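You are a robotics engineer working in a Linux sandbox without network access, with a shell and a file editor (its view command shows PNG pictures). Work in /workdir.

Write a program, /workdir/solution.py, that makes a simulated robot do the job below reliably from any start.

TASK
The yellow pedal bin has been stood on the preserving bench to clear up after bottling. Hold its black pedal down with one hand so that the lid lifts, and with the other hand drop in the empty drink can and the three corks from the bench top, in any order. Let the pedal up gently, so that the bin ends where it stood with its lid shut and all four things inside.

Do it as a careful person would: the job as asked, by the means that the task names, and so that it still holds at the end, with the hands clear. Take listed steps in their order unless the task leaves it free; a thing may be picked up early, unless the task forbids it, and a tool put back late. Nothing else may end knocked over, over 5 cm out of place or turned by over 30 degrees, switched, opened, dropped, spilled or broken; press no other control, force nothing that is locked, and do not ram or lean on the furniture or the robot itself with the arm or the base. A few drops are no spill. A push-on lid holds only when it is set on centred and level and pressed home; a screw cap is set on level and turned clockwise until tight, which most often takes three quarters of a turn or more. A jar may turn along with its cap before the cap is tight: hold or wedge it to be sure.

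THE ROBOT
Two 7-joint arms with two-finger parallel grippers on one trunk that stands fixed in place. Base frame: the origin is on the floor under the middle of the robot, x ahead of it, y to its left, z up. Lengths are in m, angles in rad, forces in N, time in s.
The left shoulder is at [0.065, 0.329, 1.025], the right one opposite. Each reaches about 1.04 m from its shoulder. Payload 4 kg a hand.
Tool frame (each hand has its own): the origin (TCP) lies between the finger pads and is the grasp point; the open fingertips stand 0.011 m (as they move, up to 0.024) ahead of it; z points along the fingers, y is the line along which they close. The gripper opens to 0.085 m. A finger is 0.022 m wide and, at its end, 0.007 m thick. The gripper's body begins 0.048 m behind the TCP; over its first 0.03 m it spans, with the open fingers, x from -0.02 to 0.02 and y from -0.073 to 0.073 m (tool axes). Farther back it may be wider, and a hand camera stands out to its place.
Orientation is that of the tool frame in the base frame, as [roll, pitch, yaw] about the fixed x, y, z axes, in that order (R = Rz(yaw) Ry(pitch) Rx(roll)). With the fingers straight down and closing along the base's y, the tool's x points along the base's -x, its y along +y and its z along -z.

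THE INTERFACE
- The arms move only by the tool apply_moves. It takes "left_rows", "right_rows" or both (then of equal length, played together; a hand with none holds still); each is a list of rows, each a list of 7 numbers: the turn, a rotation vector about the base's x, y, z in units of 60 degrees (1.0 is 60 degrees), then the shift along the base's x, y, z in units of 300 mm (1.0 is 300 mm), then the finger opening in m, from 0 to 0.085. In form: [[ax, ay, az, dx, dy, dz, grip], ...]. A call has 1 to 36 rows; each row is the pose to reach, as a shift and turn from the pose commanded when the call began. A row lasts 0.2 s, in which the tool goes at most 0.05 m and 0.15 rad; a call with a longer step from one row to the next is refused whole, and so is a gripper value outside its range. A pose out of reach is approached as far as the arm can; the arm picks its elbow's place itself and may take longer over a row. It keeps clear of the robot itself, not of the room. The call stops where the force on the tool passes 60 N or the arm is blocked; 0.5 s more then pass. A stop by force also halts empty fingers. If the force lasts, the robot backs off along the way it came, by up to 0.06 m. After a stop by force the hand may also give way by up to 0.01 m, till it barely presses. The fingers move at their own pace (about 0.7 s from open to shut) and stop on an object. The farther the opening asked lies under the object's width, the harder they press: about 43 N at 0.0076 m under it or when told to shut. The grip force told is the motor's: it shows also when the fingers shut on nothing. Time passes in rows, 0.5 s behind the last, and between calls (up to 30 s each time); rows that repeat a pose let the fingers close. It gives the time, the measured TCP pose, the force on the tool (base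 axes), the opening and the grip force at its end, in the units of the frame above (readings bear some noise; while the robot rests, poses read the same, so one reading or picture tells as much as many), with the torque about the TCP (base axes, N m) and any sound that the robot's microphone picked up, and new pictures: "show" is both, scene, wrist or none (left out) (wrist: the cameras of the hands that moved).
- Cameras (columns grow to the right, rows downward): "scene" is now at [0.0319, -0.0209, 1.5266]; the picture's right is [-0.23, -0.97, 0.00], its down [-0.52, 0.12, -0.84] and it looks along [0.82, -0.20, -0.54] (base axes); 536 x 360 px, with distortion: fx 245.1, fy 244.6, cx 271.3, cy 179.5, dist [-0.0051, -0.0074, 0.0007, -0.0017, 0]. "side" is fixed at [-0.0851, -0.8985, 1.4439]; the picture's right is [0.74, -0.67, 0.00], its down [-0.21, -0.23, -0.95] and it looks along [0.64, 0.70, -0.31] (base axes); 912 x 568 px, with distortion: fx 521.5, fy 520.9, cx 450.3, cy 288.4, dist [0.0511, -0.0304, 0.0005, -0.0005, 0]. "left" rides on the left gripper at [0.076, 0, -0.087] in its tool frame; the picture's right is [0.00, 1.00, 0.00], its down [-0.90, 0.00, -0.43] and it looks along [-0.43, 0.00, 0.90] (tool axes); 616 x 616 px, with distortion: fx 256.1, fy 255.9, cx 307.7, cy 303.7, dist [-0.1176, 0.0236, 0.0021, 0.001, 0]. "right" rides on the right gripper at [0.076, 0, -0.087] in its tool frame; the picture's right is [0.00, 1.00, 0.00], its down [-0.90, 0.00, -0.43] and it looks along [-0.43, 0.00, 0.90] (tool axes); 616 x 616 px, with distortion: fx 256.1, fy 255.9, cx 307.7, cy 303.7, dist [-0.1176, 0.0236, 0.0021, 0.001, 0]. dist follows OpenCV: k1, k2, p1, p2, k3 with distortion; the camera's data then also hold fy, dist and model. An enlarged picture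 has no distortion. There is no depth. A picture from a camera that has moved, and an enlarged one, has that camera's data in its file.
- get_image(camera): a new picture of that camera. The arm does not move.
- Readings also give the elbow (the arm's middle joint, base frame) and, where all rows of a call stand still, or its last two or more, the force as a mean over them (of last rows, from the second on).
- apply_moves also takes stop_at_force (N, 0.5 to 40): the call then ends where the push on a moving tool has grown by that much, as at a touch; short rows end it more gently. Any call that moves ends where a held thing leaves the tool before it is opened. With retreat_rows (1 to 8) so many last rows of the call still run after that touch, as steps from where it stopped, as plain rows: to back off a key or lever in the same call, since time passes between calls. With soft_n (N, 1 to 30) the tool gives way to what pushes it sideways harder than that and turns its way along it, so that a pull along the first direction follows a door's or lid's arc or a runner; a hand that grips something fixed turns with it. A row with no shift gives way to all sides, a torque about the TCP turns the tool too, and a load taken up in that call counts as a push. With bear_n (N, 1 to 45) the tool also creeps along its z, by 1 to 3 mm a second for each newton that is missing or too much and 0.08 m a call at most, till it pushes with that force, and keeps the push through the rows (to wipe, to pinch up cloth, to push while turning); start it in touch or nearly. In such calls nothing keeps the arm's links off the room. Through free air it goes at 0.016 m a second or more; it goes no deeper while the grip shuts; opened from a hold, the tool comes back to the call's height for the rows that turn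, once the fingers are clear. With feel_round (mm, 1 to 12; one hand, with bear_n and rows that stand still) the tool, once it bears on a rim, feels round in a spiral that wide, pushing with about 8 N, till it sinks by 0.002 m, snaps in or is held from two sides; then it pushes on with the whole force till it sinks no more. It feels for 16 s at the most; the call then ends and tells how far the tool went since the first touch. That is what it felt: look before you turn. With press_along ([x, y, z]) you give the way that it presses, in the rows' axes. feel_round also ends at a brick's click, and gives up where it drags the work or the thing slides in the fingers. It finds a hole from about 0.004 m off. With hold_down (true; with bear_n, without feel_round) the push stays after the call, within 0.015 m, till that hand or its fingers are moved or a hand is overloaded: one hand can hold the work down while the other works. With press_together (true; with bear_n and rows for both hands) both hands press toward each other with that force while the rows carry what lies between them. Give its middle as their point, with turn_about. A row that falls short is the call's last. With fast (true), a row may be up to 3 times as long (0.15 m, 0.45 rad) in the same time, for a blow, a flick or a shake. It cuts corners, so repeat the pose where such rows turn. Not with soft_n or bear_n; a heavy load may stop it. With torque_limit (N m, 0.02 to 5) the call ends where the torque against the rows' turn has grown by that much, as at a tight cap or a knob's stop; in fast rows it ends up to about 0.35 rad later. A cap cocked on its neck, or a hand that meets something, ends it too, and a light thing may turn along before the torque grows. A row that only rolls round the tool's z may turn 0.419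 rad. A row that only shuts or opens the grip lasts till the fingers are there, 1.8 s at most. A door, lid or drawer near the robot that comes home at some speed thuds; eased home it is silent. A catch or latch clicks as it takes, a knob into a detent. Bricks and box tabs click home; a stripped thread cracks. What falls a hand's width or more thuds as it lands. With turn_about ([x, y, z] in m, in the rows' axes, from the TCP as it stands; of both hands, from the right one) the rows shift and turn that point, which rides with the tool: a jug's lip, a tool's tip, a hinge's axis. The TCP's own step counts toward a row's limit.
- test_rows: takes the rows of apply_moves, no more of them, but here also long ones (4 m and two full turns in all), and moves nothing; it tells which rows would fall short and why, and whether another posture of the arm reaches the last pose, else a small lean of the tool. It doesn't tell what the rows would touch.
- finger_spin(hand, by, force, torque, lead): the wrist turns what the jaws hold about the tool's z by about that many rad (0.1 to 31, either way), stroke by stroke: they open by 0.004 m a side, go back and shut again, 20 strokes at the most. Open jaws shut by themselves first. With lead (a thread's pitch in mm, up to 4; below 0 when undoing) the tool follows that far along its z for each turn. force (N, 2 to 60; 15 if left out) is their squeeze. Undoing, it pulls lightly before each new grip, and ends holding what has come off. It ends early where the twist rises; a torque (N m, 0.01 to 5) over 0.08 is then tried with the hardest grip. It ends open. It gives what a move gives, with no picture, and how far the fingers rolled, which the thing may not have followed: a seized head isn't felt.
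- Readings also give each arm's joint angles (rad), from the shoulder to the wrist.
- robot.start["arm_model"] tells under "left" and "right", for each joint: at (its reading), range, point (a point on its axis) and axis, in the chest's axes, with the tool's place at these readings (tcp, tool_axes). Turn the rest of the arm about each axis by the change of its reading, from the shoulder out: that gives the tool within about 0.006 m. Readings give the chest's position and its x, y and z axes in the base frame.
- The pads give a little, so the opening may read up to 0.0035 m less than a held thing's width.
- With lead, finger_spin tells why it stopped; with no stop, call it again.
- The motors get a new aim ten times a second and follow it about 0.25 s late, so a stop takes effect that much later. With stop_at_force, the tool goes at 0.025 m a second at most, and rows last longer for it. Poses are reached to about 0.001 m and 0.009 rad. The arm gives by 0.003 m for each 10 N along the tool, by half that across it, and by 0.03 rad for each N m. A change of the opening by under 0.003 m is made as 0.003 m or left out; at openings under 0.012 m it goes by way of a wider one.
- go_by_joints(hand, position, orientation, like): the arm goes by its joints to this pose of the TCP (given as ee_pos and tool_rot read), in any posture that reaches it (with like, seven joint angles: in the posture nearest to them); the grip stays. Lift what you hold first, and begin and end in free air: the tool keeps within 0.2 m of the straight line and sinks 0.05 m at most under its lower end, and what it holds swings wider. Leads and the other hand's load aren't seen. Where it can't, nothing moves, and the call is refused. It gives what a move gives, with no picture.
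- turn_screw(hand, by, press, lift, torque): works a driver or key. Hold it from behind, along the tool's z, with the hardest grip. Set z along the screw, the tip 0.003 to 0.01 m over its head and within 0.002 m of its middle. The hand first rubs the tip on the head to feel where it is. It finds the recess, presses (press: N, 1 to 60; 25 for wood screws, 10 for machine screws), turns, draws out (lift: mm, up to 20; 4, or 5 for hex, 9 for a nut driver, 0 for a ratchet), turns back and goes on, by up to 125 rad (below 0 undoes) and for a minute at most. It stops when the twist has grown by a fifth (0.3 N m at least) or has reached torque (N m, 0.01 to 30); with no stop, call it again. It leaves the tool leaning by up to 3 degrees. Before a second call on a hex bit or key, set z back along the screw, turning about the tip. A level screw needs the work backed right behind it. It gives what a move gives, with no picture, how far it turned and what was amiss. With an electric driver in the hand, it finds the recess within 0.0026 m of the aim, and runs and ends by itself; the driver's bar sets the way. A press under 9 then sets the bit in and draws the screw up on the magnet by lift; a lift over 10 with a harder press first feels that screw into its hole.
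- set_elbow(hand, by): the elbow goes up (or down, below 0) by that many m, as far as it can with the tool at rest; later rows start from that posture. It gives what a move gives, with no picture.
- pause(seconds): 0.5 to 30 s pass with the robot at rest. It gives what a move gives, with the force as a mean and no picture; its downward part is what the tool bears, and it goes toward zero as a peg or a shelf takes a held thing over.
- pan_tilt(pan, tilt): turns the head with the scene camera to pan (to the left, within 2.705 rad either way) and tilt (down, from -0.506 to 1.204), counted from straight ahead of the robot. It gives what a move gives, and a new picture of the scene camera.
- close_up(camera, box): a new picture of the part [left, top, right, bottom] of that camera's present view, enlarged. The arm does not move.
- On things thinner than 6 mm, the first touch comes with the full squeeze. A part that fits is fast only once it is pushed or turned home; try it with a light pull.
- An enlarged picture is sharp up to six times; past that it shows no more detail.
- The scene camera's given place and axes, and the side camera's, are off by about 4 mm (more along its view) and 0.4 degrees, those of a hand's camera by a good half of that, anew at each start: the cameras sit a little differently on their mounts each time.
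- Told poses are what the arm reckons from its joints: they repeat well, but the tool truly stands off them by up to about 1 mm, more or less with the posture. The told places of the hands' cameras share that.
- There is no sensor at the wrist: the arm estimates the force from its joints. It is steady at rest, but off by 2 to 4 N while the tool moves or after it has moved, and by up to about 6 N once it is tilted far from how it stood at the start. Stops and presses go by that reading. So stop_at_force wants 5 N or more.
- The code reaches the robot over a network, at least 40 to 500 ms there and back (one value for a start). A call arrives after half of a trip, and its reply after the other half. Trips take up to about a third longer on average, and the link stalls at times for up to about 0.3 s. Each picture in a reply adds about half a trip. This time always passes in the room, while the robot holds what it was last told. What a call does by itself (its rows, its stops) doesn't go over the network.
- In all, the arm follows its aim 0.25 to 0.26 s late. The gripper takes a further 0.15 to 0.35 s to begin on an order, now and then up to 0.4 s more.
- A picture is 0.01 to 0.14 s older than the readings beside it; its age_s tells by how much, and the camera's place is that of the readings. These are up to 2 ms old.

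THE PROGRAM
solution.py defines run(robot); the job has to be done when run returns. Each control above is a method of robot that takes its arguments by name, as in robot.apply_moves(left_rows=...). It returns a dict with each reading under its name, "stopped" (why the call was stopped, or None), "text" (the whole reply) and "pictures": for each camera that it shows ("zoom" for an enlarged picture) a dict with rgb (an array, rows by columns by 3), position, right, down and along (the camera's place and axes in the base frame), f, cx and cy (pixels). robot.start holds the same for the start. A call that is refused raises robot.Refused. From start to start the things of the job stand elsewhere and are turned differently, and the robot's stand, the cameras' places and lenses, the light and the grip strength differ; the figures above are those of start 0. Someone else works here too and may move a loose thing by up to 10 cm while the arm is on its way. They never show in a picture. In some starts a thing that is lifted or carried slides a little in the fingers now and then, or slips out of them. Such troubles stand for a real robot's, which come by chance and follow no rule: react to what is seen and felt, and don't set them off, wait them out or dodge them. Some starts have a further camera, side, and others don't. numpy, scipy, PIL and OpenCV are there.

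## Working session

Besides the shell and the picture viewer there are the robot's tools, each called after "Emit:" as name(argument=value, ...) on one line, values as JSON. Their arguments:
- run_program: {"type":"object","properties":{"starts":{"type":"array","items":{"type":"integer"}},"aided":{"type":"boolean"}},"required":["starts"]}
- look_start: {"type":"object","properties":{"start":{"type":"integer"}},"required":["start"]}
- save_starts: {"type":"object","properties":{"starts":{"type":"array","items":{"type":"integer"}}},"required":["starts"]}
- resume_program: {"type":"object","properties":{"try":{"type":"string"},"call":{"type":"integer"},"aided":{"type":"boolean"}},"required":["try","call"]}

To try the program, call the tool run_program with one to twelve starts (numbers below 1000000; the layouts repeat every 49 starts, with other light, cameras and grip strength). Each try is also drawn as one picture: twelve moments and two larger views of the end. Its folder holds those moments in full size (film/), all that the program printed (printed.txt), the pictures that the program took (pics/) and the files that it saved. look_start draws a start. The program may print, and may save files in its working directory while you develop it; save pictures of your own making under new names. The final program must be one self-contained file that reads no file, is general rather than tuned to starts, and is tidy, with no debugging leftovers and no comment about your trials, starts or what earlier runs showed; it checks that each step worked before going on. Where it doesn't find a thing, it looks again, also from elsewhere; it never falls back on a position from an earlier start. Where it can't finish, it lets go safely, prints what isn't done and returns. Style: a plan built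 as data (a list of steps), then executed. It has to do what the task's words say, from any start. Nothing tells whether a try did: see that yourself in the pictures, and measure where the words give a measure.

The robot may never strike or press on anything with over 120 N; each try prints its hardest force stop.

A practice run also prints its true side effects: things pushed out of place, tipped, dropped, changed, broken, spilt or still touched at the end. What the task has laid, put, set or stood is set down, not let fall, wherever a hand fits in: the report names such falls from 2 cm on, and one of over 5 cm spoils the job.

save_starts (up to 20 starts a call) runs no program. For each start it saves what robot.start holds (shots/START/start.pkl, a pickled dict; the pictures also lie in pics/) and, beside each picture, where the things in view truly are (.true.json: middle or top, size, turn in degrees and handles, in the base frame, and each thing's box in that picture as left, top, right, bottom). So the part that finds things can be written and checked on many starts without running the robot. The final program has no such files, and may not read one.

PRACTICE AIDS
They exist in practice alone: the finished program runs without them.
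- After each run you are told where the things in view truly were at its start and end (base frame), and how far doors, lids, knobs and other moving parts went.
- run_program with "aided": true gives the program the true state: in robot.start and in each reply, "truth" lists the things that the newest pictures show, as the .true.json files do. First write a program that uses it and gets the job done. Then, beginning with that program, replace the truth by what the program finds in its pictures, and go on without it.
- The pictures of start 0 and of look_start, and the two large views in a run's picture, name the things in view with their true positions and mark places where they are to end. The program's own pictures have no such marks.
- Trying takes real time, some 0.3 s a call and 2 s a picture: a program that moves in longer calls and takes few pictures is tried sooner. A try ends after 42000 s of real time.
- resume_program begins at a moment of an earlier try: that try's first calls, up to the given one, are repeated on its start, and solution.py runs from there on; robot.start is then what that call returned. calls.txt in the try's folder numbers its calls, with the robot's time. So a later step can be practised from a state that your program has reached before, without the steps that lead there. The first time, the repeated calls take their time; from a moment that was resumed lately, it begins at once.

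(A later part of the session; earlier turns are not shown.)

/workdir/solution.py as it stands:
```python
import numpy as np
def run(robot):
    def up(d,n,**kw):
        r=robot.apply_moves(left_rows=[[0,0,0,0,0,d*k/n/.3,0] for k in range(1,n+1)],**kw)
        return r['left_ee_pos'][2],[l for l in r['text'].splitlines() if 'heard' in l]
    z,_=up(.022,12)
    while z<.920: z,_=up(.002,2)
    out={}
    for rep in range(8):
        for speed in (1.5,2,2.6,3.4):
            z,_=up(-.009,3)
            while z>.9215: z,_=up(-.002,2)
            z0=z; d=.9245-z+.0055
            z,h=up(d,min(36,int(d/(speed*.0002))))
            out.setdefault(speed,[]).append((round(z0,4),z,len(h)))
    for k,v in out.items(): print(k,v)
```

```bash
cd /workdir; ls; ls src dev; wc -l src/*; cat build.sh; cat dev/wrap.py; cat src/p1*.py
```

```text
__pycache__
build.sh
dev
dev_common.py
pics
runs
shots
solution.py
src
start0
starts.txt
view
dev:
cam.py
collect.py
data.py
explib.py
kin.py
meas.py
replay.py
rooms.py
t_col.py
t_dbg.py
t_head.py
t_plan.py
t_start.py
wrap.py

src:
p1_base.py
p2_arm.py
p3_see.py
p4_find.py
p5_poses.py
p6_plan.py
p7_body.py
p8_job.py
  307 src/p1_base.py
  115 src/p2_arm.py
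  204 src/p3_see.py
  205 src/p4_find.py
  209 src/p5_poses.py
  110 src/p6_plan.py
  104 src/p7_body.py
  395 src/p8_job.py
 1649 total
#!/bin/bash
# ./build.sh [dev]  -> solution.py (dev: with the call recorder appended)
cd /workdir; cat src/p*.py > solution.py
[ "$1" = dev ] && cat dev/wrap.py >> solution.py
python3 -m py_compile solution.py && wc -l solution.py


import pickle as _pickle, traceback as _tb, time as _time
_run = run
class _Rec:
    def __init__(s, r): s._r, s.start, s.Refused, s.log = r, r.start, r.Refused, []
    def __getattr__(s, name):
        def f(**kw):
            try: out = getattr(s._r, name)(**kw)
            except s._r.Refused as e:
                s.log.append((name, kw, str(e))); raise
            s.log.append((name, kw, out))
            heard = [l for l in out.get('text', '').splitlines() if 'heard' in l]
            if out.get('stopped') or heard: print('   [', len(s.log), name, out.get('time'), out.get('stopped'), heard, ']')
            return out
        return f
def run(robot):
    np.set_printoptions(precision=3, suppress=True, linewidth=200)
    rec = _Rec(robot); t0 = _time.time(); c0 = _time.process_time()
    try: _run(rec)
    except Exception: print(_tb.format_exc())
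    print('real', round(_time.time() - t0), 'cpu', round(_time.process_time() - c0), 'calls', len(rec.log))
    _pickle.dump((dict(robot.start), rec.log), open('log.pkl', 'wb'))
"""Hold the pedal of the yellow bin down and drop in the drink can and the three corks.

The head camera surveys the bench. A plan is then built as a list of steps and executed:
things that the dropping hand cannot get at are passed over to its side, the bin is turned
on the spot if its pedal cannot be reached, one hand holds the pedal while the other drops
the things in, the pedal is eased up, and the bin is turned back.

A pose is [x, y, z, heading, pitch, roll] in m and degrees: the fingers point along the
heading, pitched down, and at roll 0 the hand camera is on top.
"""
import itertools
from dataclasses import dataclass, field, replace

import cv2
import numpy as np
from numpy.lib.stride_tricks import sliding_window_view
from scipy.ndimage import map_coordinates
from scipy.optimize import least_squares, linear_sum_assignment, minimize
from scipy.spatial.distance import cdist
from scipy.spatial.transform import Rotation

SIDES = ("left", "right")
OTHER = {"left": "right", "right": "left"}
OUTWARD = {"left": 1.0, "right": -1.0}
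UP = np.array([0.0, 0.0, 1.0])

BENCH_Z = 0.86
SHELF_Z, SHELF_DEPTH = 1.48, 0.23
WANTED = {"can": 1, "cork": 3}
SIZES = {"can": (0.033, 0.115), "cork": (0.012, 0.042)}  # radius, length

# Round things are outlined as (height over the bench, radius).
BIN_YELLOW = ((0.024, 0.119), (0.345, 0.119), (0.354, 0.124), (0.366, 0.114), (0.378, 0.075), (0.383, 0.01))
OUTLINES = {"can": ((0.014, 0.033), (0.095, 0.033), (0.115, 0.028)), "cork": ((0.0, 0.0125), (0.042, 0.0125))}
CROCK_POT = ((0.125, 0.06), (0.17, 0.083), (0.25, 0.083), (0.32, 0.053))
CRUET_GLASS = ((0.0, 0.026), (0.02, 0.032), (0.06, 0.031), (0.085, 0.02))
CRUET = (0.033, 0.087)
CROCK_STEPS = ((0.108, 0.04), (0.097, 0.13), (0.085, 0.275), (0.068, 0.323))  # radius, height
CRUSHER_STEPS = (((0, 0.26), 0.063, 0.025), ((0.13, 0.26), 0.035, 0.27), ((0.19, 0.26), 0.018, 0.47))
BIN_RADIUS, BIN_MOUTH, BIN_RIM_Z, BIN_TOP_Z = 0.125, 0.11, 1.208, 1.245

# The bin's black parts: span toward the pedal, half width, span in z.
BIN_PARTS = {"pedal": ((0.124, 0.173), 0.044, (0.894, 0.904)),
             "tab": ((0.122, 0.142), 0.038, (1.208, 1.214)),
             "hinge": ((-0.132, -0.12), 0.033, (1.178, 1.222))}
PEDAL_SPOT, PEDAL_Z, PEDAL_TRAVEL = 0.152, 0.904, 0.028
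LID_OPEN = 68.0


class Trouble(Exception):
    """A step did not work out."""


# ---------------------------------------------------------------- geometry

def unit(v):
    return v / np.maximum(np.linalg.norm(v, axis=-1, keepdims=True), 1e-9)


def dot(a, b):
    return (a * b).sum(-1)


def wrap(degrees):
    return (degrees + 180.0) % 360.0 - 180.0


def level(degrees):
    """The horizontal unit vector with this heading."""
    a = np.radians(degrees)
    return np.stack([np.cos(a), np.sin(a), np.zeros_like(a)], -1)


def heading_of(v):
    return np.degrees(np.arctan2(v[..., 1], v[..., 0]))


def at_height(xy, z):
    return np.array([xy[0], xy[1], z])


def apart(a, b):
    """Horizontal distance."""
    return np.linalg.norm(a[..., :2] - b[..., :2], axis=-1)


def grid(*axes):
    return np.array(list(itertools.product(*axes)), float)


def frames(poses):
    """Tool axes, as matrix columns, of poses or of their last three numbers."""
    poses = np.asarray(poses, float)
    ahead = level(poses[..., -3])
    pitch, roll = np.radians(poses[..., -2, None]), np.radians(poses[..., -1, None])
    z = ahead * np.cos(pitch) - UP * np.sin(pitch)
    top = ahead * np.sin(pitch) + UP * np.cos(pitch)
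    x = top * np.cos(roll) + np.cross(z, top) * np.sin(roll)
    return np.stack([x, np.cross(z, x), z], -1)


def aimed(points, angles, lead=(0.0, 0.0, 0.0)):
    """Poses with these angles that put the tool point `lead` at `points`."""
    places = points - frames(angles) @ np.asarray(lead, float)
    return np.concatenate([places, np.broadcast_to(angles, places.shape)], -1)


def shifted(poses, by):
    moved = np.array(poses, float)
    moved[..., :3] += by
    return moved


def backed(poses, distance):
    return shifted(poses, -distance * frames(poses)[..., 2])


def between(a, b, count):
    """`count` poses from a to b, on an axis before the last."""
    share = np.linspace(0.0, 1.0, count)[:, None]
    return a[..., None, :] * (1 - share) + b[..., None, :] * share


def rings(foot, outline, axis=UP, count=32):
    """Points on a body of revolution."""
    first = unit(np.cross(axis, [0.3, 0.2, 0.9]))
    angle = np.linspace(0, 2 * np.pi, count, endpoint=False)[:, None]
    circle = np.cos(angle) * first + np.sin(angle) * np.cross(axis, first)
    return np.concatenate([foot + height * axis + radius * circle for height, radius in outline])


# ---------------------------------------------------------------- the room

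@dataclass
class Cylinder:
    centre: np.ndarray
    radius: float
    half: float
    axis: np.ndarray = field(default_factory=UP.copy)

    def distance(self, points):
        offset = points - self.centre
        along = offset @ self.axis
        out = np.sqrt(np.maximum(dot(offset, offset) - along ** 2, 0)) - self.radius
        over = np.abs(along) - self.half
        return np.minimum(np.maximum(out, over), 0) + np.hypot(np.maximum(out, 0), np.maximum(over, 0))

    def corners(self):
        return rings(self.centre, ((-self.half, self.radius), (self.half, self.radius)), self.axis)


def post(xy, radius, top, bottom=BENCH_Z):
    return Cylinder(at_height(xy, (top + bottom) / 2), radius, (top - bottom) / 2)


class Box:
    """An upright box with spans along a heading, to the left of it and in z."""

    def __init__(self, origin, heading, *spans):
        self.axes = np.array([level(heading), level(heading + 90.0), UP])
        spans = np.array(spans, float)
        self.centre = at_height(origin, 0.0) + spans.mean(1) @ self.axes
        self.half = np.ptp(spans, axis=1) / 2

    def distance(self, points):
        out = np.abs((points - self.centre) @ self.axes.T) - self.half
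        return np.minimum(out.max(-1), 0) + np.linalg.norm(np.maximum(out, 0), axis=-1)

    def corners(self):
        return self.centre + (grid((-1, 1), (-1, 1), (-1, 1)) * self.half) @ self.axes


@dataclass
class Balls:
    balls: np.ndarray  # rows of x, y, z, radius

    def distance(self, points):
        return (cdist(points, self.balls[:, :3]) - self.balls[:, 3]).min(1, initial=1.0)


@dataclass
class Bench:
    heading: float  # toward the wall
    front: float
    wall: float
    end: float      # its right end, counted to the left

    def local(self, points):
        return points @ level(self.heading), points @ level(self.heading + 90.0)

    def point(self, depth, along):
        depth, along = np.asarray(depth)[..., None], np.asarray(along)[..., None]
        return depth * level(self.heading) + along * level(self.heading + 90.0) + BENCH_Z * UP

    def inset(self, points):
        """How far points lie inside the edges of the top."""
        depth, along = self.local(points)
        return np.minimum(np.minimum(depth - self.front, self.wall - depth), along - self.end)

    def solids(self):
        """The wall, the shelf with its brackets, and the cabinet past the end with its handles."""
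        spans = [((self.wall, 3), (-3, 3), (0, 3)),
                 ((self.wall - 0.03, 3), (-3, 3), (SHELF_Z - 0.09, 3)),
                 ((self.wall - SHELF_DEPTH, 3), (-3, 3), (SHELF_Z, 3)),
                 ((self.front - 0.08, 3), (-3, self.end - 0.03), (0, 3)),
                 ((self.front - 0.14, 3), (-3, self.end - 0.07), (0, 3))]
        return [Box((0, 0), self.heading, *s) for s in spans]


@dataclass
class Bin:
    xy: np.ndarray
    yaw: float = 0.0  # where its pedal points
    is_open: bool = False

    def part(self, name):
        out, half, heights = BIN_PARTS[name]
        return Box(self.xy, self.yaw, out, (-half, half), heights)

    def pedal_spot(self):
        return at_height(self.xy, PEDAL_Z) + PEDAL_SPOT * level(self.yaw)

    def body(self):
        return post(self.xy, BIN_RADIUS, BIN_RIM_Z if self.is_open else BIN_TOP_Z)

    def raised_lid(self):
        ahead, angle = level(self.yaw), np.radians(LID_OPEN)
        along = ahead * np.cos(angle) + UP * np.sin(angle)
        normal = UP * np.cos(angle) - ahead * np.sin(angle)
        hinge = at_height(self.xy, BIN_RIM_Z) - BIN_RADIUS * ahead
        return [Cylinder(hinge + BIN_RADIUS * along + 0.015 * normal, BIN_RADIUS + 0.003, 0.022, normal),
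                Cylinder(hinge + 0.245 * along + 0.004 * normal, 0.04, 0.008, normal)]

    def solids(self, pedal=True):
        lid = self.raised_lid() if self.is_open else [self.part("tab")]
        return [self.body(), self.part("hinge")] + lid + [self.part("pedal")] * pedal

    def swept(self):
        """The rings through which its pedal and its lid's parts go as it is turned."""
        return [post(self.xy, 0.18, PEDAL_Z + 0.005), post(self.xy, 0.146, BIN_TOP_Z - 0.015, 1.175)]


@dataclass(eq=False)
class Thing:
    kind: str
    xy: np.ndarray
    lying: float = None  # the heading of its axis, if it does not stand

    def solid(self):
        radius, length = SIZES[self.kind]
        if self.lying is None:
            return post(self.xy, radius, BENCH_Z + length)
        return Cylinder(at_height(self.xy, BENCH_Z + radius), radius, length / 2, level(self.lying))

    def is_like(self, other):
        """Whether a grasp that was chosen for the other one suits this one, once shifted."""
        if self.lying is None or other.lying is None:
            return self.lying is other.lying and apart(self.xy, other.xy) < 0.02
        return abs(wrap(2 * (self.lying - other.lying))) < 24 and apart(self.xy, other.xy) < 0.02

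    def outline(self):
        """Points on the part of it that stands out from the wood."""
        solid, length = self.solid(), SIZES[self.kind][1]
        return rings(solid.centre - length / 2 * solid.axis, OUTLINES[self.kind], solid.axis, 16)

    def balls(self):
        """Spheres (x, y, z, radius) that fill it."""
        solid = self.solid()
        steps = np.linspace(-1, 1, 3)[:, None] * (solid.half - 0.6 * solid.radius)
        return np.c_[solid.centre + steps * solid.axis, np.full(3, 1.15 * solid.radius)]


@dataclass
class Room:
    bin: Bin = None
    bench: Bench = None
    fixtures: list = field(default_factory=list)  # solids of the tall things by the wall
    clutter: list = field(default_factory=list)   # solids of other things on the bench
    cruet: list = field(default_factory=list)
    things: list = field(default_factory=list)    # the can and the corks that lie about

    def others(self):
        """The solids on the bench that hide what is behind them."""
        return self.fixtures + self.clutter + self.bin.solids()

    def surroundings(self, without=()):
        """All solids but the bin's."""
        loose = [thing.solid() for thing in self.things if thing not in without]
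        return self.bench.solids() + self.fixtures + self.clutter + self.cruet + loose

    def solids(self, without=()):
        return self.surroundings(without) + self.bin.solids()


def gap_to(solids, balls):
    """The least gap between each set of spheres [..., n, 4] and the solids, up to 0.1 m."""
    sets = balls.reshape(-1, *balls.shape[-2:])
    points, radii = sets[..., :3], sets[..., 3]
    middles = points.mean(1)
    extents = (np.linalg.norm(points - middles[:, None], axis=-1) + radii).max(1)
    least = np.full(len(sets), 0.1)
    for solid in solids:
        near = np.nonzero(solid.distance(middles) - extents < least)[0]
        if len(near):
            gaps = solid.distance(points[near].reshape(-1, 3)).reshape(len(near), -1) - radii[near]
            least[near] = np.minimum(least[near], gaps.min(1))
    return least.reshape(balls.shape[:-2])
```

```bash
cd /workdir; cat src/p2*.py src/p3*.py
```

```text
# ---------------------------------------------------------------- the arms

FULL_OPEN = 0.085
TRUNK = post((0.0, 0.0), 0.09, 1.65, 0.0)


def finger_reach(opening):
    """How far the fingertips stand ahead of the TCP."""
    return np.sqrt(0.0575 ** 2 - (opening / 2 - 0.0057) ** 2) - 0.033


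def finger_balls(opening):
    """Spheres in the tool frame that fill the two finger pads."""
    y, tip = opening / 2 + 0.0035, finger_reach(opening)
    return grid((-0.005, 0.005), (-y, y), (tip - 0.006, tip - 0.022), (0.007,))


def hand_balls(opening):
    """Spheres in the tool frame that fill the hand behind the pads, with its cameras."""
    w, tip, share = opening / 2, finger_reach(opening), opening / FULL_OPEN
    joint = np.array([w + 0.024, tip - 0.051])
    knuckle = np.array([0.055 + 0.007 * share, -0.064 - 0.023 * share])
    paired = [(0, w + 0.011, tip - 0.036, 0.014), (0, *joint, 0.015), (0, *(joint + knuckle) / 2, 0.017),
              (0, *knuckle, 0.019), (0, w / 2 + 0.011, -0.056, 0.02), (0, 0.026, -0.078, 0.026),
              (0.06, 0.026, -0.16, 0.028)]
    single = [(0, 0, -0.105, 0.043), (0, 0, -0.14, 0.046), (0, 0, -0.185, 0.049), (0, 0, -0.23, 0.052),
              (0.081, 0, -0.098, 0.031), (0.055, 0, -0.125, 0.024)]
    return np.concatenate([paired, np.array(paired) * [1, -1, 1, 1], single])


def gripper_balls(opening):
    return np.concatenate([finger_balls(opening), hand_balls(opening)])


def placed(balls, places, axes):
    """Spheres of the tool frame in the base frame."""
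    centres = places[..., None, :] + balls[:, :3] @ np.swapaxes(axes, -1, -2)
    return np.concatenate([centres, np.broadcast_to(balls[:, 3:], centres.shape[:-1] + (1,))], -1)


def link_balls(shoulder, elbow, wrist):
    """Spheres that fill the upper arm, the forearm and the wrist joint."""
    stations = [(shoulder, elbow, share, 0.065) for share in (0.25, 0.5, 0.75)]
    stations += [(elbow, wrist, *s) for s in ((0, 0.08), (0.25, 0.065), (0.5, 0.055), (0.75, 0.062), (1, 0.072))]
    centres = np.stack([a + share * (b - a) for a, b, share, _ in stations], -2)
    radii = np.array([[s[3]] for s in stations])
    return np.concatenate([centres, np.broadcast_to(radii, centres.shape[:-1] + (1,))], -1)


class Arm:
    """The kinematics of one arm, which is worked with its elbow up."""

    def __init__(self, start, side):
        model, chest = start["arm_model"][side], np.array(start["chest position"])
        self.zero = np.array(model["at"])
        self.points = np.array(model["point"]) + chest
        self.joint_axes = unit(np.array(model["axis"]))
        self.tcp = np.array(model["tcp"]) + chest
        self.tool_axes = np.array(model["tool_axes"]).T
        self.shoulder = at_height(self.points[0], self.points[1, 2])
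        self.upper, self.fore, self.tool = np.linalg.norm(
            np.diff([*self.points[[1, 3, 5]], self.tcp], axis=0), axis=1)

    def forward(self, joints):
        """The TCP, the tool's axes and the joints' places at these joint angles."""
        turn, shift, places = np.eye(3), np.zeros(3), []
        turns = Rotation.from_rotvec(self.joint_axes * (joints - self.zero)[:, None]).as_matrix()
        for point, own in zip(self.points, turns):
            places.append(turn @ point + shift)
            shift, turn = turn @ (point - own @ point) + shift, turn @ own
        return turn @ self.tcp + shift, turn @ self.tool_axes, places

    def posture(self, pose):
        """Joint angles for a pose, with the elbow up and the joints near their middles."""
        axes = frames(pose)

        def misfit(joints):
            tcp, tool, _ = self.forward(joints)
            return np.r_[tcp - pose[:3], 0.3 * Rotation.from_matrix(tool @ axes.T).as_rotvec(), 0.1 * joints[2]]

        swing = np.radians(heading_of(pose[:3] - self.tool * axes[:, 2] - self.shoulder))
        return least_squares(misfit, [swing * self.joint_axes[0, 2], 0.3, 0, 1.6, 0, 0.8, 0]).x

    def balls_at(self, joints, opening):
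        tcp, axes, places = self.forward(np.asarray(joints))
        return np.concatenate([link_balls(self.shoulder, places[3], places[5]),
                               placed(gripper_balls(opening), tcp, axes)])

    def balls_in(self, pose, opening):
        return np.concatenate([self.limb(pose)[0], placed(gripper_balls(opening), pose[:3], frames(pose))])

    def bearing(self, point):
        return float(heading_of(point[:2] - self.shoulder[:2]))

    def limb(self, poses):
        """The links' spheres at these poses, and how much reach and joint range is to spare."""
        axes = frames(poses)
        tool = axes[..., 2]
        wrist = poses[..., :3] - self.tool * tool
        span = np.linalg.norm(wrist - self.shoulder, axis=-1)
        line = unit(wrist - self.shoulder)
        side = unit(np.cross(UP, line))
        along = (self.upper ** 2 - self.fore ** 2 + span ** 2) / (2 * span)
        rise = np.sqrt(np.maximum(self.upper ** 2 - along ** 2, 0))
        elbow = self.shoulder + along[..., None] * line + rise[..., None] * np.cross(line, side)
        forearm = unit(wrist - elbow)
        ahead, aside, under = dot(tool, forearm), dot(tool, side), dot(tool, np.cross(side, forearm))
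        carried = side - (aside / np.maximum(1 + ahead, 0.1))[..., None] * (forearm + tool)
        twist = np.arctan2(dot(carried, axes[..., 0]), -dot(carried, axes[..., 1]))
        last_joint = twist - np.arctan2(aside, np.maximum(under, 0) + 0.05)
        spare = np.min([self.upper + self.fore - 0.012 - span, span - 0.28, apart(wrist, self.shoulder) - 0.14,
                        0.1 * (ahead + 0.33), 0.15 * (under + 0.15), 0.05 * (2.7 - np.abs(last_joint))], 0)
        return link_balls(self.shoulder, elbow, wrist), spare


# ---------------------------------------------------------------- pictures

def blur(image, sigma):
    return cv2.GaussianBlur(image, (0, 0), sigma)


def disc(radius):
    size = 2 * int(round(radius)) + 1
    return cv2.getStructuringElement(cv2.MORPH_ELLIPSE, (size, size))


def ramp(values, low, high):
    """0 at `low`, 1 at `high`."""
    return np.clip((values - low) / (high - low), 0, 1)


def patches(mask, thickness, least):
    """The pixels (u, v) of each connected patch that is thick and large enough, largest first."""
    mask = cv2.morphologyEx(np.uint8(mask), cv2.MORPH_OPEN, disc(thickness / 2))
    _, labels, stats, _ = cv2.connectedComponentsWithStats(mask)
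    order = 1 + np.argsort(-stats[1:, cv2.CC_STAT_AREA])
    return [np.argwhere(labels == i)[:, ::-1] for i in order[:12] if stats[i, cv2.CC_STAT_AREA] >= least]


def lens_of(picture):
    return np.array([[picture["f"], 0, picture["cx"]],
                     [0, picture.get("fy", picture["f"]), picture["cy"]], [0, 0, 1.0]])


def axes_of(picture):
    return Rotation.from_matrix([picture["right"], picture["down"], picture["along"]]).as_matrix()


def undistorted(picture):
    rgb = np.ascontiguousarray(picture["rgb"], np.uint8)
    return cv2.undistort(rgb, lens_of(picture), np.array(picture["dist"], float)) if "dist" in picture else rgb


def mosaic(picture, zooms, times=3):
    """A picture, enlarged, with sharper pictures of its parts pasted in."""
    rgb = cv2.resize(undistorted(picture), None, fx=times, fy=times, interpolation=cv2.INTER_CUBIC)
    whole = {key: picture[key] for key in ("position", "right", "down", "along")}
    whole.update(rgb=rgb, f=times * picture["f"], fy=times * picture.get("fy", picture["f"]),
                 cx=times * (picture["cx"] + 0.5) - 0.5, cy=times * (picture["cy"] + 0.5) - 0.5)
    for zoom in zooms:
        warp = lens_of(whole) @ axes_of(whole) @ axes_of(zoom).T @ np.linalg.inv(lens_of(zoom))
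        tile = np.dstack([zoom["rgb"], np.full(zoom["rgb"].shape[:2], 255)]).astype(np.uint8)
        tile = cv2.warpPerspective(tile, warp, rgb.shape[1::-1])
        inside = tile[..., 3] == 255
        rgb[inside] = np.clip(tile[inside, :3] * (rgb[inside].mean() / tile[inside, :3].mean()), 1, 255)
    return whole


class View:
    """An undistorted picture with its camera.

    `light`, `red` and `yellow` are log G, log R/G and log G/B, less those of the bench's wood,
    which takes out exposure and colour cast. `seen` is false where the robot is in the way.
    """

    def __init__(self, picture, robot_balls, on_hand=False):
        self.rgb, self.lens = undistorted(picture), lens_of(picture)
        self.origin, self.axes = np.array(picture["position"], float), axes_of(picture)
        self.on_hand = on_hand
        self.height, self.width = self.rgb.shape[:2]
        self.coarse = np.dstack(np.meshgrid(np.arange(0, self.width, 4), np.arange(0, self.height, 4)))
        rays = self.rays(self.coarse)
        self.seen = self.enlarged(self.unblocked(rays, robot_balls)) & self.rgb.any(-1)
        r, g, b = np.moveaxis(np.log(self.rgb.astype(np.float32) + 4), -1, 0)
        tones = np.dstack([blur(g, 0.6), blur(r - g, 1.2), blur(g - b, 1.2)])
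        wood = self.wood_tone(tones[::4, ::4][self.seen[::4, ::4] & (rays[..., 2] < -0.25)])
        self.light, self.red, self.yellow = np.moveaxis(tones - wood, -1, 0)

    @staticmethod
    def wood_tone(tones):
        wood = np.array([4.8, 0.28, 0.49], np.float32)
        for spread in ((0.9, 0.16, 0.2), (0.6, 0.08, 0.12), (0.5, 0.05, 0.08)):
            like = tones[(np.abs(tones - wood) < spread).all(1)]
            if len(like) > 50:
                wood = np.median(like, 0)
        return wood

    def unblocked(self, rays, balls):
        blocked = np.zeros(rays.shape[:2], bool)
        for *centre, radius in balls:
            offset = centre - self.origin
            reach = np.linalg.norm(offset)
            if reach > radius + 0.02:
                blocked |= rays @ offset > reach * np.cos(np.arcsin(radius / reach) + 0.02)
        return ~blocked

    def enlarged(self, coarse_mask):
        return np.kron(coarse_mask, np.ones((4, 4), bool))[:self.height, :self.width]

    def rays(self, uv):
        flat = (uv - self.lens[:2, 2]) / np.diag(self.lens)[:2]
        return unit(np.concatenate([flat, np.ones_like(flat[..., :1])], -1) @ self.axes)

    def project(self, points):
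        local = (points - self.origin) @ self.axes.T
        return local[..., :2] / np.maximum(local[..., 2:], 0.02) * np.diag(self.lens)[:2] + self.lens[:2, 2]

    def on_plane(self, uv, z):
        rays = self.rays(uv)
        return self.origin + rays * (z - self.origin[2]) / np.minimum(rays[..., 2:], -1e-3)

    def scale(self, point):
        """Pixels per metre at a point, as the mean of both directions."""
        offset = point - self.origin
        depth = max(offset @ self.axes[2], 0.05)
        return self.lens[0, 0] * np.sqrt(np.linalg.norm(offset) / depth) / depth

    def sample(self, image, points):
        """Values of an image at a two-dimensional array of points; 0 outside the picture."""
        uv = self.project(points).astype(np.float32)
        return cv2.remap(image.astype(np.float32), uv, None, cv2.INTER_LINEAR)

    def hull(self, points):
        return cv2.convexHull(self.project(points).astype(np.float32))[:, 0]

    def covered(self, solids, margin=0.0, above=0.0):
        """The pixels that solids cover, or their parts above a height."""
        mask = np.zeros((self.height, self.width), np.uint8)
        for solid in solids:
            corners = np.maximum(solid.corners(), [-9, -9, above])
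            corners = corners[(corners - self.origin) @ self.axes[2] > 0.02]
            if len(corners) > 2:
                outline = np.int32(np.round(self.hull(corners)))
                cv2.fillConvexPoly(mask, outline, 1)
                cv2.polylines(mask, [outline], True, 1, int(2 * margin * self.scale(solid.centre)) + 1)
        return mask > 0

    def over(self, bench, inset):
        """The pixels that look at the bench's top."""
        return self.enlarged(bench.inset(self.on_plane(self.coarse, BENCH_Z)) > inset)

    def near(self, points):
        """Whether small things at these places are near enough to be told."""
        return apart(points, self.origin) < (0.33 if self.on_hand else 1.4)

    def bin_yellow(self):
        return ramp(self.yellow, 0.1, 0.34) * (self.red > -0.16) * (self.red < 0.12)

    def black(self):
        return ramp(self.light, -0.3, -0.7) * ramp(self.yellow, 0.02, -0.12) * (self.yellow > -0.75)

    def clay(self):
        return ramp(self.red, 0.05, 0.15) * (self.yellow > -0.3)

    def blue(self):
        return (self.yellow < -0.75) & (self.red < -0.35)

    def teal(self):
        return (self.red < -0.4) & (self.yellow < -0.1) & (self.yellow > -0.6) & (self.light > -0.8)

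    def green(self):
        return (self.red < -0.22) & (self.yellow > -0.05)

    def unlike_wood(self):
        return ramp(np.hypot(self.red / 0.11, self.yellow / 0.17), 0.6, 1.4)

    def strange(self):
        return np.hypot(self.red, self.yellow) > 0.25

    def glassy(self):
        """The faint green that glass gives to the wood behind it."""
        tint, wood = 0.6 * self.yellow - self.red, np.float32(self.seen & (self.unlike_wood() < 0.5))
        usual = blur((tint * wood)[::4, ::4], 12) / (blur(wood[::4, ::4], 12) + 1e-3)
        tint = blur(tint, 1.5) - cv2.resize(usual, (self.width, self.height))
        return ramp(tint, 0.012, 0.045) * (np.abs(self.yellow) < 0.15) * (self.red > -0.2)

    def speckled(self):
        """Cork: the colour of wood, but with edges in all directions instead of a grain."""
        du, dv = (cv2.Sobel(self.light, cv2.CV_32F, *order) / 8 for order in ((1, 0), (0, 1)))
        uu, uv, vv = (blur(product, 2.5) for product in (du * du, du * dv, dv * dv))
        weaker = np.sqrt(np.maximum((uu + vv) / 2 - np.hypot((uu - vv) / 2, uv), 0))
        red, yellow = blur(self.red, 3), blur(self.yellow, 3)
        return ramp(weaker, 0.02, 0.06) * (np.abs(red) < 0.15) * (np.abs(yellow + 0.07) < 0.25)


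class Evidence:
    """Per-pixel votes for (+1) and against (-1) something, to be summed within outlines."""

    def __init__(self, view, belief, valid=True):
        self.view = view
        votes = (2 * belief.astype(np.float32) - 1) * (view.seen & valid)
        self.sums = np.pad(np.cumsum(votes, 1, np.float32), ((1, 1), (1, 0)))

    def within(self, points):
        """The votes within the outline of a convex body."""
        corners = self.view.hull(points).astype(float)
        edges = np.roll(corners, -1, 0) - corners
        pieces = np.clip(np.abs(edges[:, 1]), 1, 400).astype(int)
        edge = np.repeat(np.arange(len(edges)), pieces)
        share = (np.arange(len(edge)) - (np.cumsum(pieces) - pieces)[edge] + 0.5) / pieces[edge]
        u, v = (corners[edge] + share[:, None] * edges[edge]).T
        sums = map_coordinates(self.sums, [v + 1, u + 0.5], order=1, mode="nearest")
        return float(sums @ (edges[edge, 1] / pieces[edge]))

    def share(self, points):
        """The same as a share of the outline's area."""
        return self.within(points) / max(cv2.contourArea(self.view.hull(points)), 1.0)
```

```bash
cd /workdir; cat src/p4*.py
```

```text
# ---------------------------------------------------------------- finding things

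def best_fit(score, guess, steps):
    """The parameters near a guess with the highest score."""
    guess, steps = np.asarray(guess, float), np.asarray(steps, float)
    simplex = np.vstack([np.zeros(len(guess)), np.eye(len(guess))])
    found = minimize(lambda x: -score(guess + x * steps), simplex[0], method="Nelder-Mead",
                     options={"initial_simplex": simplex, "xatol": 0.02, "fatol": 1e3})
    return guess + found.x * steps


def standing(xy, outline):
    return rings(at_height(xy, BENCH_Z), outline)


def fit_round(evidence, outline, starts):
    """The best place for an upright body of revolution, and the greatest share of votes for it."""
    if not len(starts):
        return None, 0.0
    weights = [(3.0 if e.view.on_hand else 1.0) / e.view.scale(at_height(starts[0], 1.0)) ** 2 for e in evidence]

    def score(xy):
        return 1e6 * np.dot(weights, [e.within(standing(xy, outline)) for e in evidence])

    xy = max((best_fit(score, start, (0.02, 0.02)) for start in starts), key=score)
    return xy, max(e.share(standing(xy, outline)) for e in evidence)


def spot_round(view, belief, outline):
    """Rough places of upright bodies of one colour."""
    middle = BENCH_Z + (outline[0][0] + outline[-1][0]) / 2
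    places = [view.on_plane(uv.mean(0), middle)[:2] for uv in patches((belief > 0.5) & view.seen, 4, 100)[:4]]
    return [xy for xy in places if np.linalg.norm(xy) < 1.6]


def find_bin(views, guess=None):
    """The shut bin's place and the way its pedal points, or None."""
    starts = [guess.xy] if guess else spot_round(views[0], views[0].bin_yellow(), BIN_YELLOW)
    xy, share = fit_round([Evidence(view, view.bin_yellow()) for view in views], BIN_YELLOW, starts)
    if share < 0.1:
        return None
    yaws = np.arange(-180.0, 180.0, 2.0)
    scores = np.zeros(len(yaws))
    for view in views:
        belief = 0.35 + 0.65 * view.black()
        near = Evidence(view, belief)
        far = Evidence(view, belief, ~view.covered([post(xy, BIN_RADIUS - 0.003, BIN_TOP_Z - 0.02)]))
        for (i, yaw), name in itertools.product(enumerate(yaws), BIN_PARTS):
            part = Bin(xy, yaw).part(name)
            facing = unit(part.centre[:2] - xy) @ (view.origin[:2] - xy) > BIN_RADIUS
            scores[i] += (near if facing else far).within(part.corners()) / view.scale(part.centre) ** 2
    top = np.maximum(scores - scores.max() + 0.1 * np.ptp(scores), 0)
    top *= np.abs(wrap(yaws - yaws[scores.argmax()])) < 20
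    return Bin(xy, float(heading_of(top @ level(yaws))))


def mouth_shows(view, bin_):
    """Whether the bin's dark inside shows where the shut lid would be, or None if hidden."""
    mouth = Cylinder(at_height(bin_.xy, BIN_RIM_Z), 0.8 * BIN_MOUTH, 0.001)
    pixels = view.covered([mouth]) & view.seen
    return bool(view.bin_yellow()[pixels].mean() < 0.6) if pixels.sum() > 50 else None


def find_bench(view, bin_):
    """The bench's direction and edges, from the wood around the bin; or None."""
    offsets = np.arange(-1.0, 1.0, 0.005)
    wood = (view.unlike_wood() < 0.5) & view.seen

    def plan(image, heading):
        bench = Bench(heading, 0, 0, 0)
        depth, along = bench.local(at_height(bin_.xy, 0))
        depths, alongs = depth + offsets[60:300], along + offsets
        return view.sample(image, bench.point(depths[:, None], alongs[None, :])), depths, alongs

    def straightness(heading):
        return (np.diff(plan(wood, heading)[0].sum(1), axis=0).clip(None, 0) ** 2).sum()

    heading = max(heading_of(bin_.xy) + np.arange(-45.0, 45.0, 1.5), key=straightness)
    heading = float(max(heading + np.arange(-1.5, 1.6, 0.25), key=straightness))
    share, depths, alongs = plan(wood, heading)
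    rows = share.sum(1)
    middle = int(np.argmin(np.abs(offsets[60:300])))
    back = middle + int(np.argmax(rows[middle:-4] - rows[middle + 4:])) + 2
    columns = share[back - 80:back - 10].mean(0) > 0.25
    if rows[back - 10] < 60 or not columns.any():
        return None
    light = plan(view.light, heading)[0]
    shown = (plan(view.seen, heading)[0] > 0.99) & columns
    rises = ((light[2:] - light[:-2] > 0.15) & shown[2:] & shown[:-2]).sum(1)[:back - 85]
    front = np.nonzero(rises >= 0.5 * rises.max())[0][-1] + 1
    return Bench(heading, depths[front], depths[back], alongs[np.argmax(columns)])


def find_fixtures(view, bench):
    """Solids for the clay crock on its stand and for the blue can crusher."""
    solids = []
    starts = [xy for xy in spot_round(view, view.clay(), CROCK_POT) if bench.inset(at_height(xy, 0)) > 0]
    xy, share = fit_round([Evidence(view, view.clay(), view.bin_yellow() < 0.5)], CROCK_POT, starts)
    if share > 0.2:
        solids += [post(xy, radius, BENCH_Z + top) for radius, top in CROCK_STEPS]
        solids += [post(xy - 0.105 * level(bench.heading)[:2], 0.032, BENCH_Z + 0.2, BENCH_Z + 0.12)]
    for uv in patches(view.blue() & view.seen, 2, 60)[:1]:
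        points = view.on_plane(uv, BENCH_Z + 0.01)
        depth, along = bench.local(points[bench.inset(points) > 0.08])
        if len(depth) > 60:
            origin = bench.point(np.percentile(depth, 1), np.percentile(along, (2, 98)).mean())
            solids += [Box(origin, bench.heading, span, (-half, half), (BENCH_Z, BENCH_Z + top))
                       for span, half, top in CRUSHER_STEPS]
    return solids


def likely_places(view, belief, bench, solids, size, least):
    """Free places on the bench where the belief is strongest over a body of this size, best first."""
    (radius, length), step = size, 0.004
    middle = bench.local(view.origin)[1]
    cells = bench.point(np.arange(bench.front, bench.wall, step)[:, None],
                        np.arange(max(bench.end, middle - 1.0), middle + 1.0, step)[None, :])
    strength = blur(np.mean([view.sample(belief, cells + share * length * UP) for share in (0.2, 0.5, 0.8)], 0),
                    0.5 * radius / step)
    peaks = (strength > least) & (strength >= cv2.dilate(strength, disc(1.5 * radius / step)))
    peaks &= view.near(cells)
    places = cells[peaks][np.argsort(-strength[peaks])]
    probes = np.c_[places + 0.02 * UP, np.full(len(places), 0.5 * radius)]
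    return places[gap_to(solids, probes[:, None]) > 0][:8, :2]


def fit_thing(evidence, kind, xy):
    """The thing near a place, standing or lying, and the share of votes for it."""
    radius = SIZES[kind][0]

    def votes(x):
        return evidence.within(Thing(kind, x[:2], *x[2:]).outline())

    upright = best_fit(votes, xy, (radius / 2, radius / 2))
    lying = best_fit(votes, max(([*xy, heading] for heading in range(0, 180, 20)), key=votes),
                     (radius / 2, radius / 2, 15))
    best = lying if votes(lying) > 1.15 * max(votes(upright), 0) else upright
    thing = Thing(kind, best[:2], *best[2:])
    return thing, evidence.share(thing.outline())


def find_can(view, room):
    """The can, known by the teal of its label or from above by its lid, as a list of one or none."""
    teal, others = view.teal() & view.seen, room.others()
    valid = teal | view.over(room.bench, 0.015) & ~view.covered(others, 0.004)
    belief = view.unlike_wood() * ~view.green()
    places = [view.on_plane(uv.mean(0), BENCH_Z + 0.07) for uv in patches(teal, 2, 25)[:3]]
    places = [place[:2] for place in places
              if room.bench.inset(place) > -0.02 and min(solid.distance(place) for solid in others) > 0]
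    if view.on_hand:
        places += list(likely_places(view, belief * (valid & view.seen), room.bench, others, SIZES["can"], 0.5)[:2])
    evidence = Evidence(view, belief, valid)
    fits = sorted((fit_thing(evidence, "can", xy) for xy in places), key=lambda fit: -fit[1])
    return [can for can, share in fits[:1] if share > 0.25 and view.near(can.xy)]


def find_corks(view, room, cans):
    others, belief = room.others() + [can.solid() for can in cans], view.speckled()
    valid = view.seen & ~view.covered(others, 0.004, above=BENCH_Z + 0.045)
    corks = []
    for xy in likely_places(view, belief * valid, room.bench, others, SIZES["cork"], 0.25):
        cork, share = fit_thing(Evidence(view, belief, valid), "cork", xy)
        if share > 0.3:
            corks.append(cork)
            valid &= ~view.covered([cork.solid()], 0.002)
    return corks[:WANTED["cork"]]


def find_things(view, room):
    cans = find_can(view, room)
    return cans + find_corks(view, room, cans)


def standing_in(view, uv):
    """An upright cylinder that accounts for a patch of the picture."""
    offsets = (view.on_plane(uv, BENCH_Z) - view.origin)[:, :2]
    middle = heading_of(offsets.mean(0))
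    low, high = np.percentile(wrap(heading_of(offsets) - middle), (0.5, 99.5))
    near, far = np.percentile(np.linalg.norm(offsets, axis=1), (0.5, 99.5))
    sine = np.sin(np.radians(high - low) / 2)
    radius = near * sine
    height = (view.origin[2] - BENCH_Z) * (1 - (near + radius) / far)
    return post(view.origin + (near + 0.5 * radius) * level(middle + (low + high) / 2), radius,
                BENCH_Z + np.clip(height, 1.6 * radius, 0.2))


def find_clutter(view, room):
    """Solids for the other coloured things that stand on the bench."""
    known = room.fixtures + room.bin.solids() + [thing.solid() for thing in room.things]
    free = view.seen & view.over(room.bench, 0.03) & ~view.covered(known, 0.012)
    return [standing_in(view, uv) for mask in (view.green(), view.strange() & ~view.green())
            for uv in patches(mask & free, view.width / 100, view.width ** 2 / 2000)]


def find_cruet(view, room):
    """A solid for the glass cruet, as a list of one or none."""
    things = [thing.solid() for thing in room.things]
    glassy = view.glassy()
    valid = view.over(room.bench, 0.0) & ~view.covered(room.fixtures + room.bin.solids() + things) & ~view.strange()
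    solids = room.fixtures + room.clutter + room.bin.solids() + things
    places = likely_places(view, glassy * (valid & view.seen), room.bench, solids, CRUET, 0.4)
    xy, share = fit_round([Evidence(view, glassy, valid)], CRUET_GLASS, places[:2])
    return [post(xy, CRUET[0], BENCH_Z + CRUET[1])] if share > 0.2 else []
```

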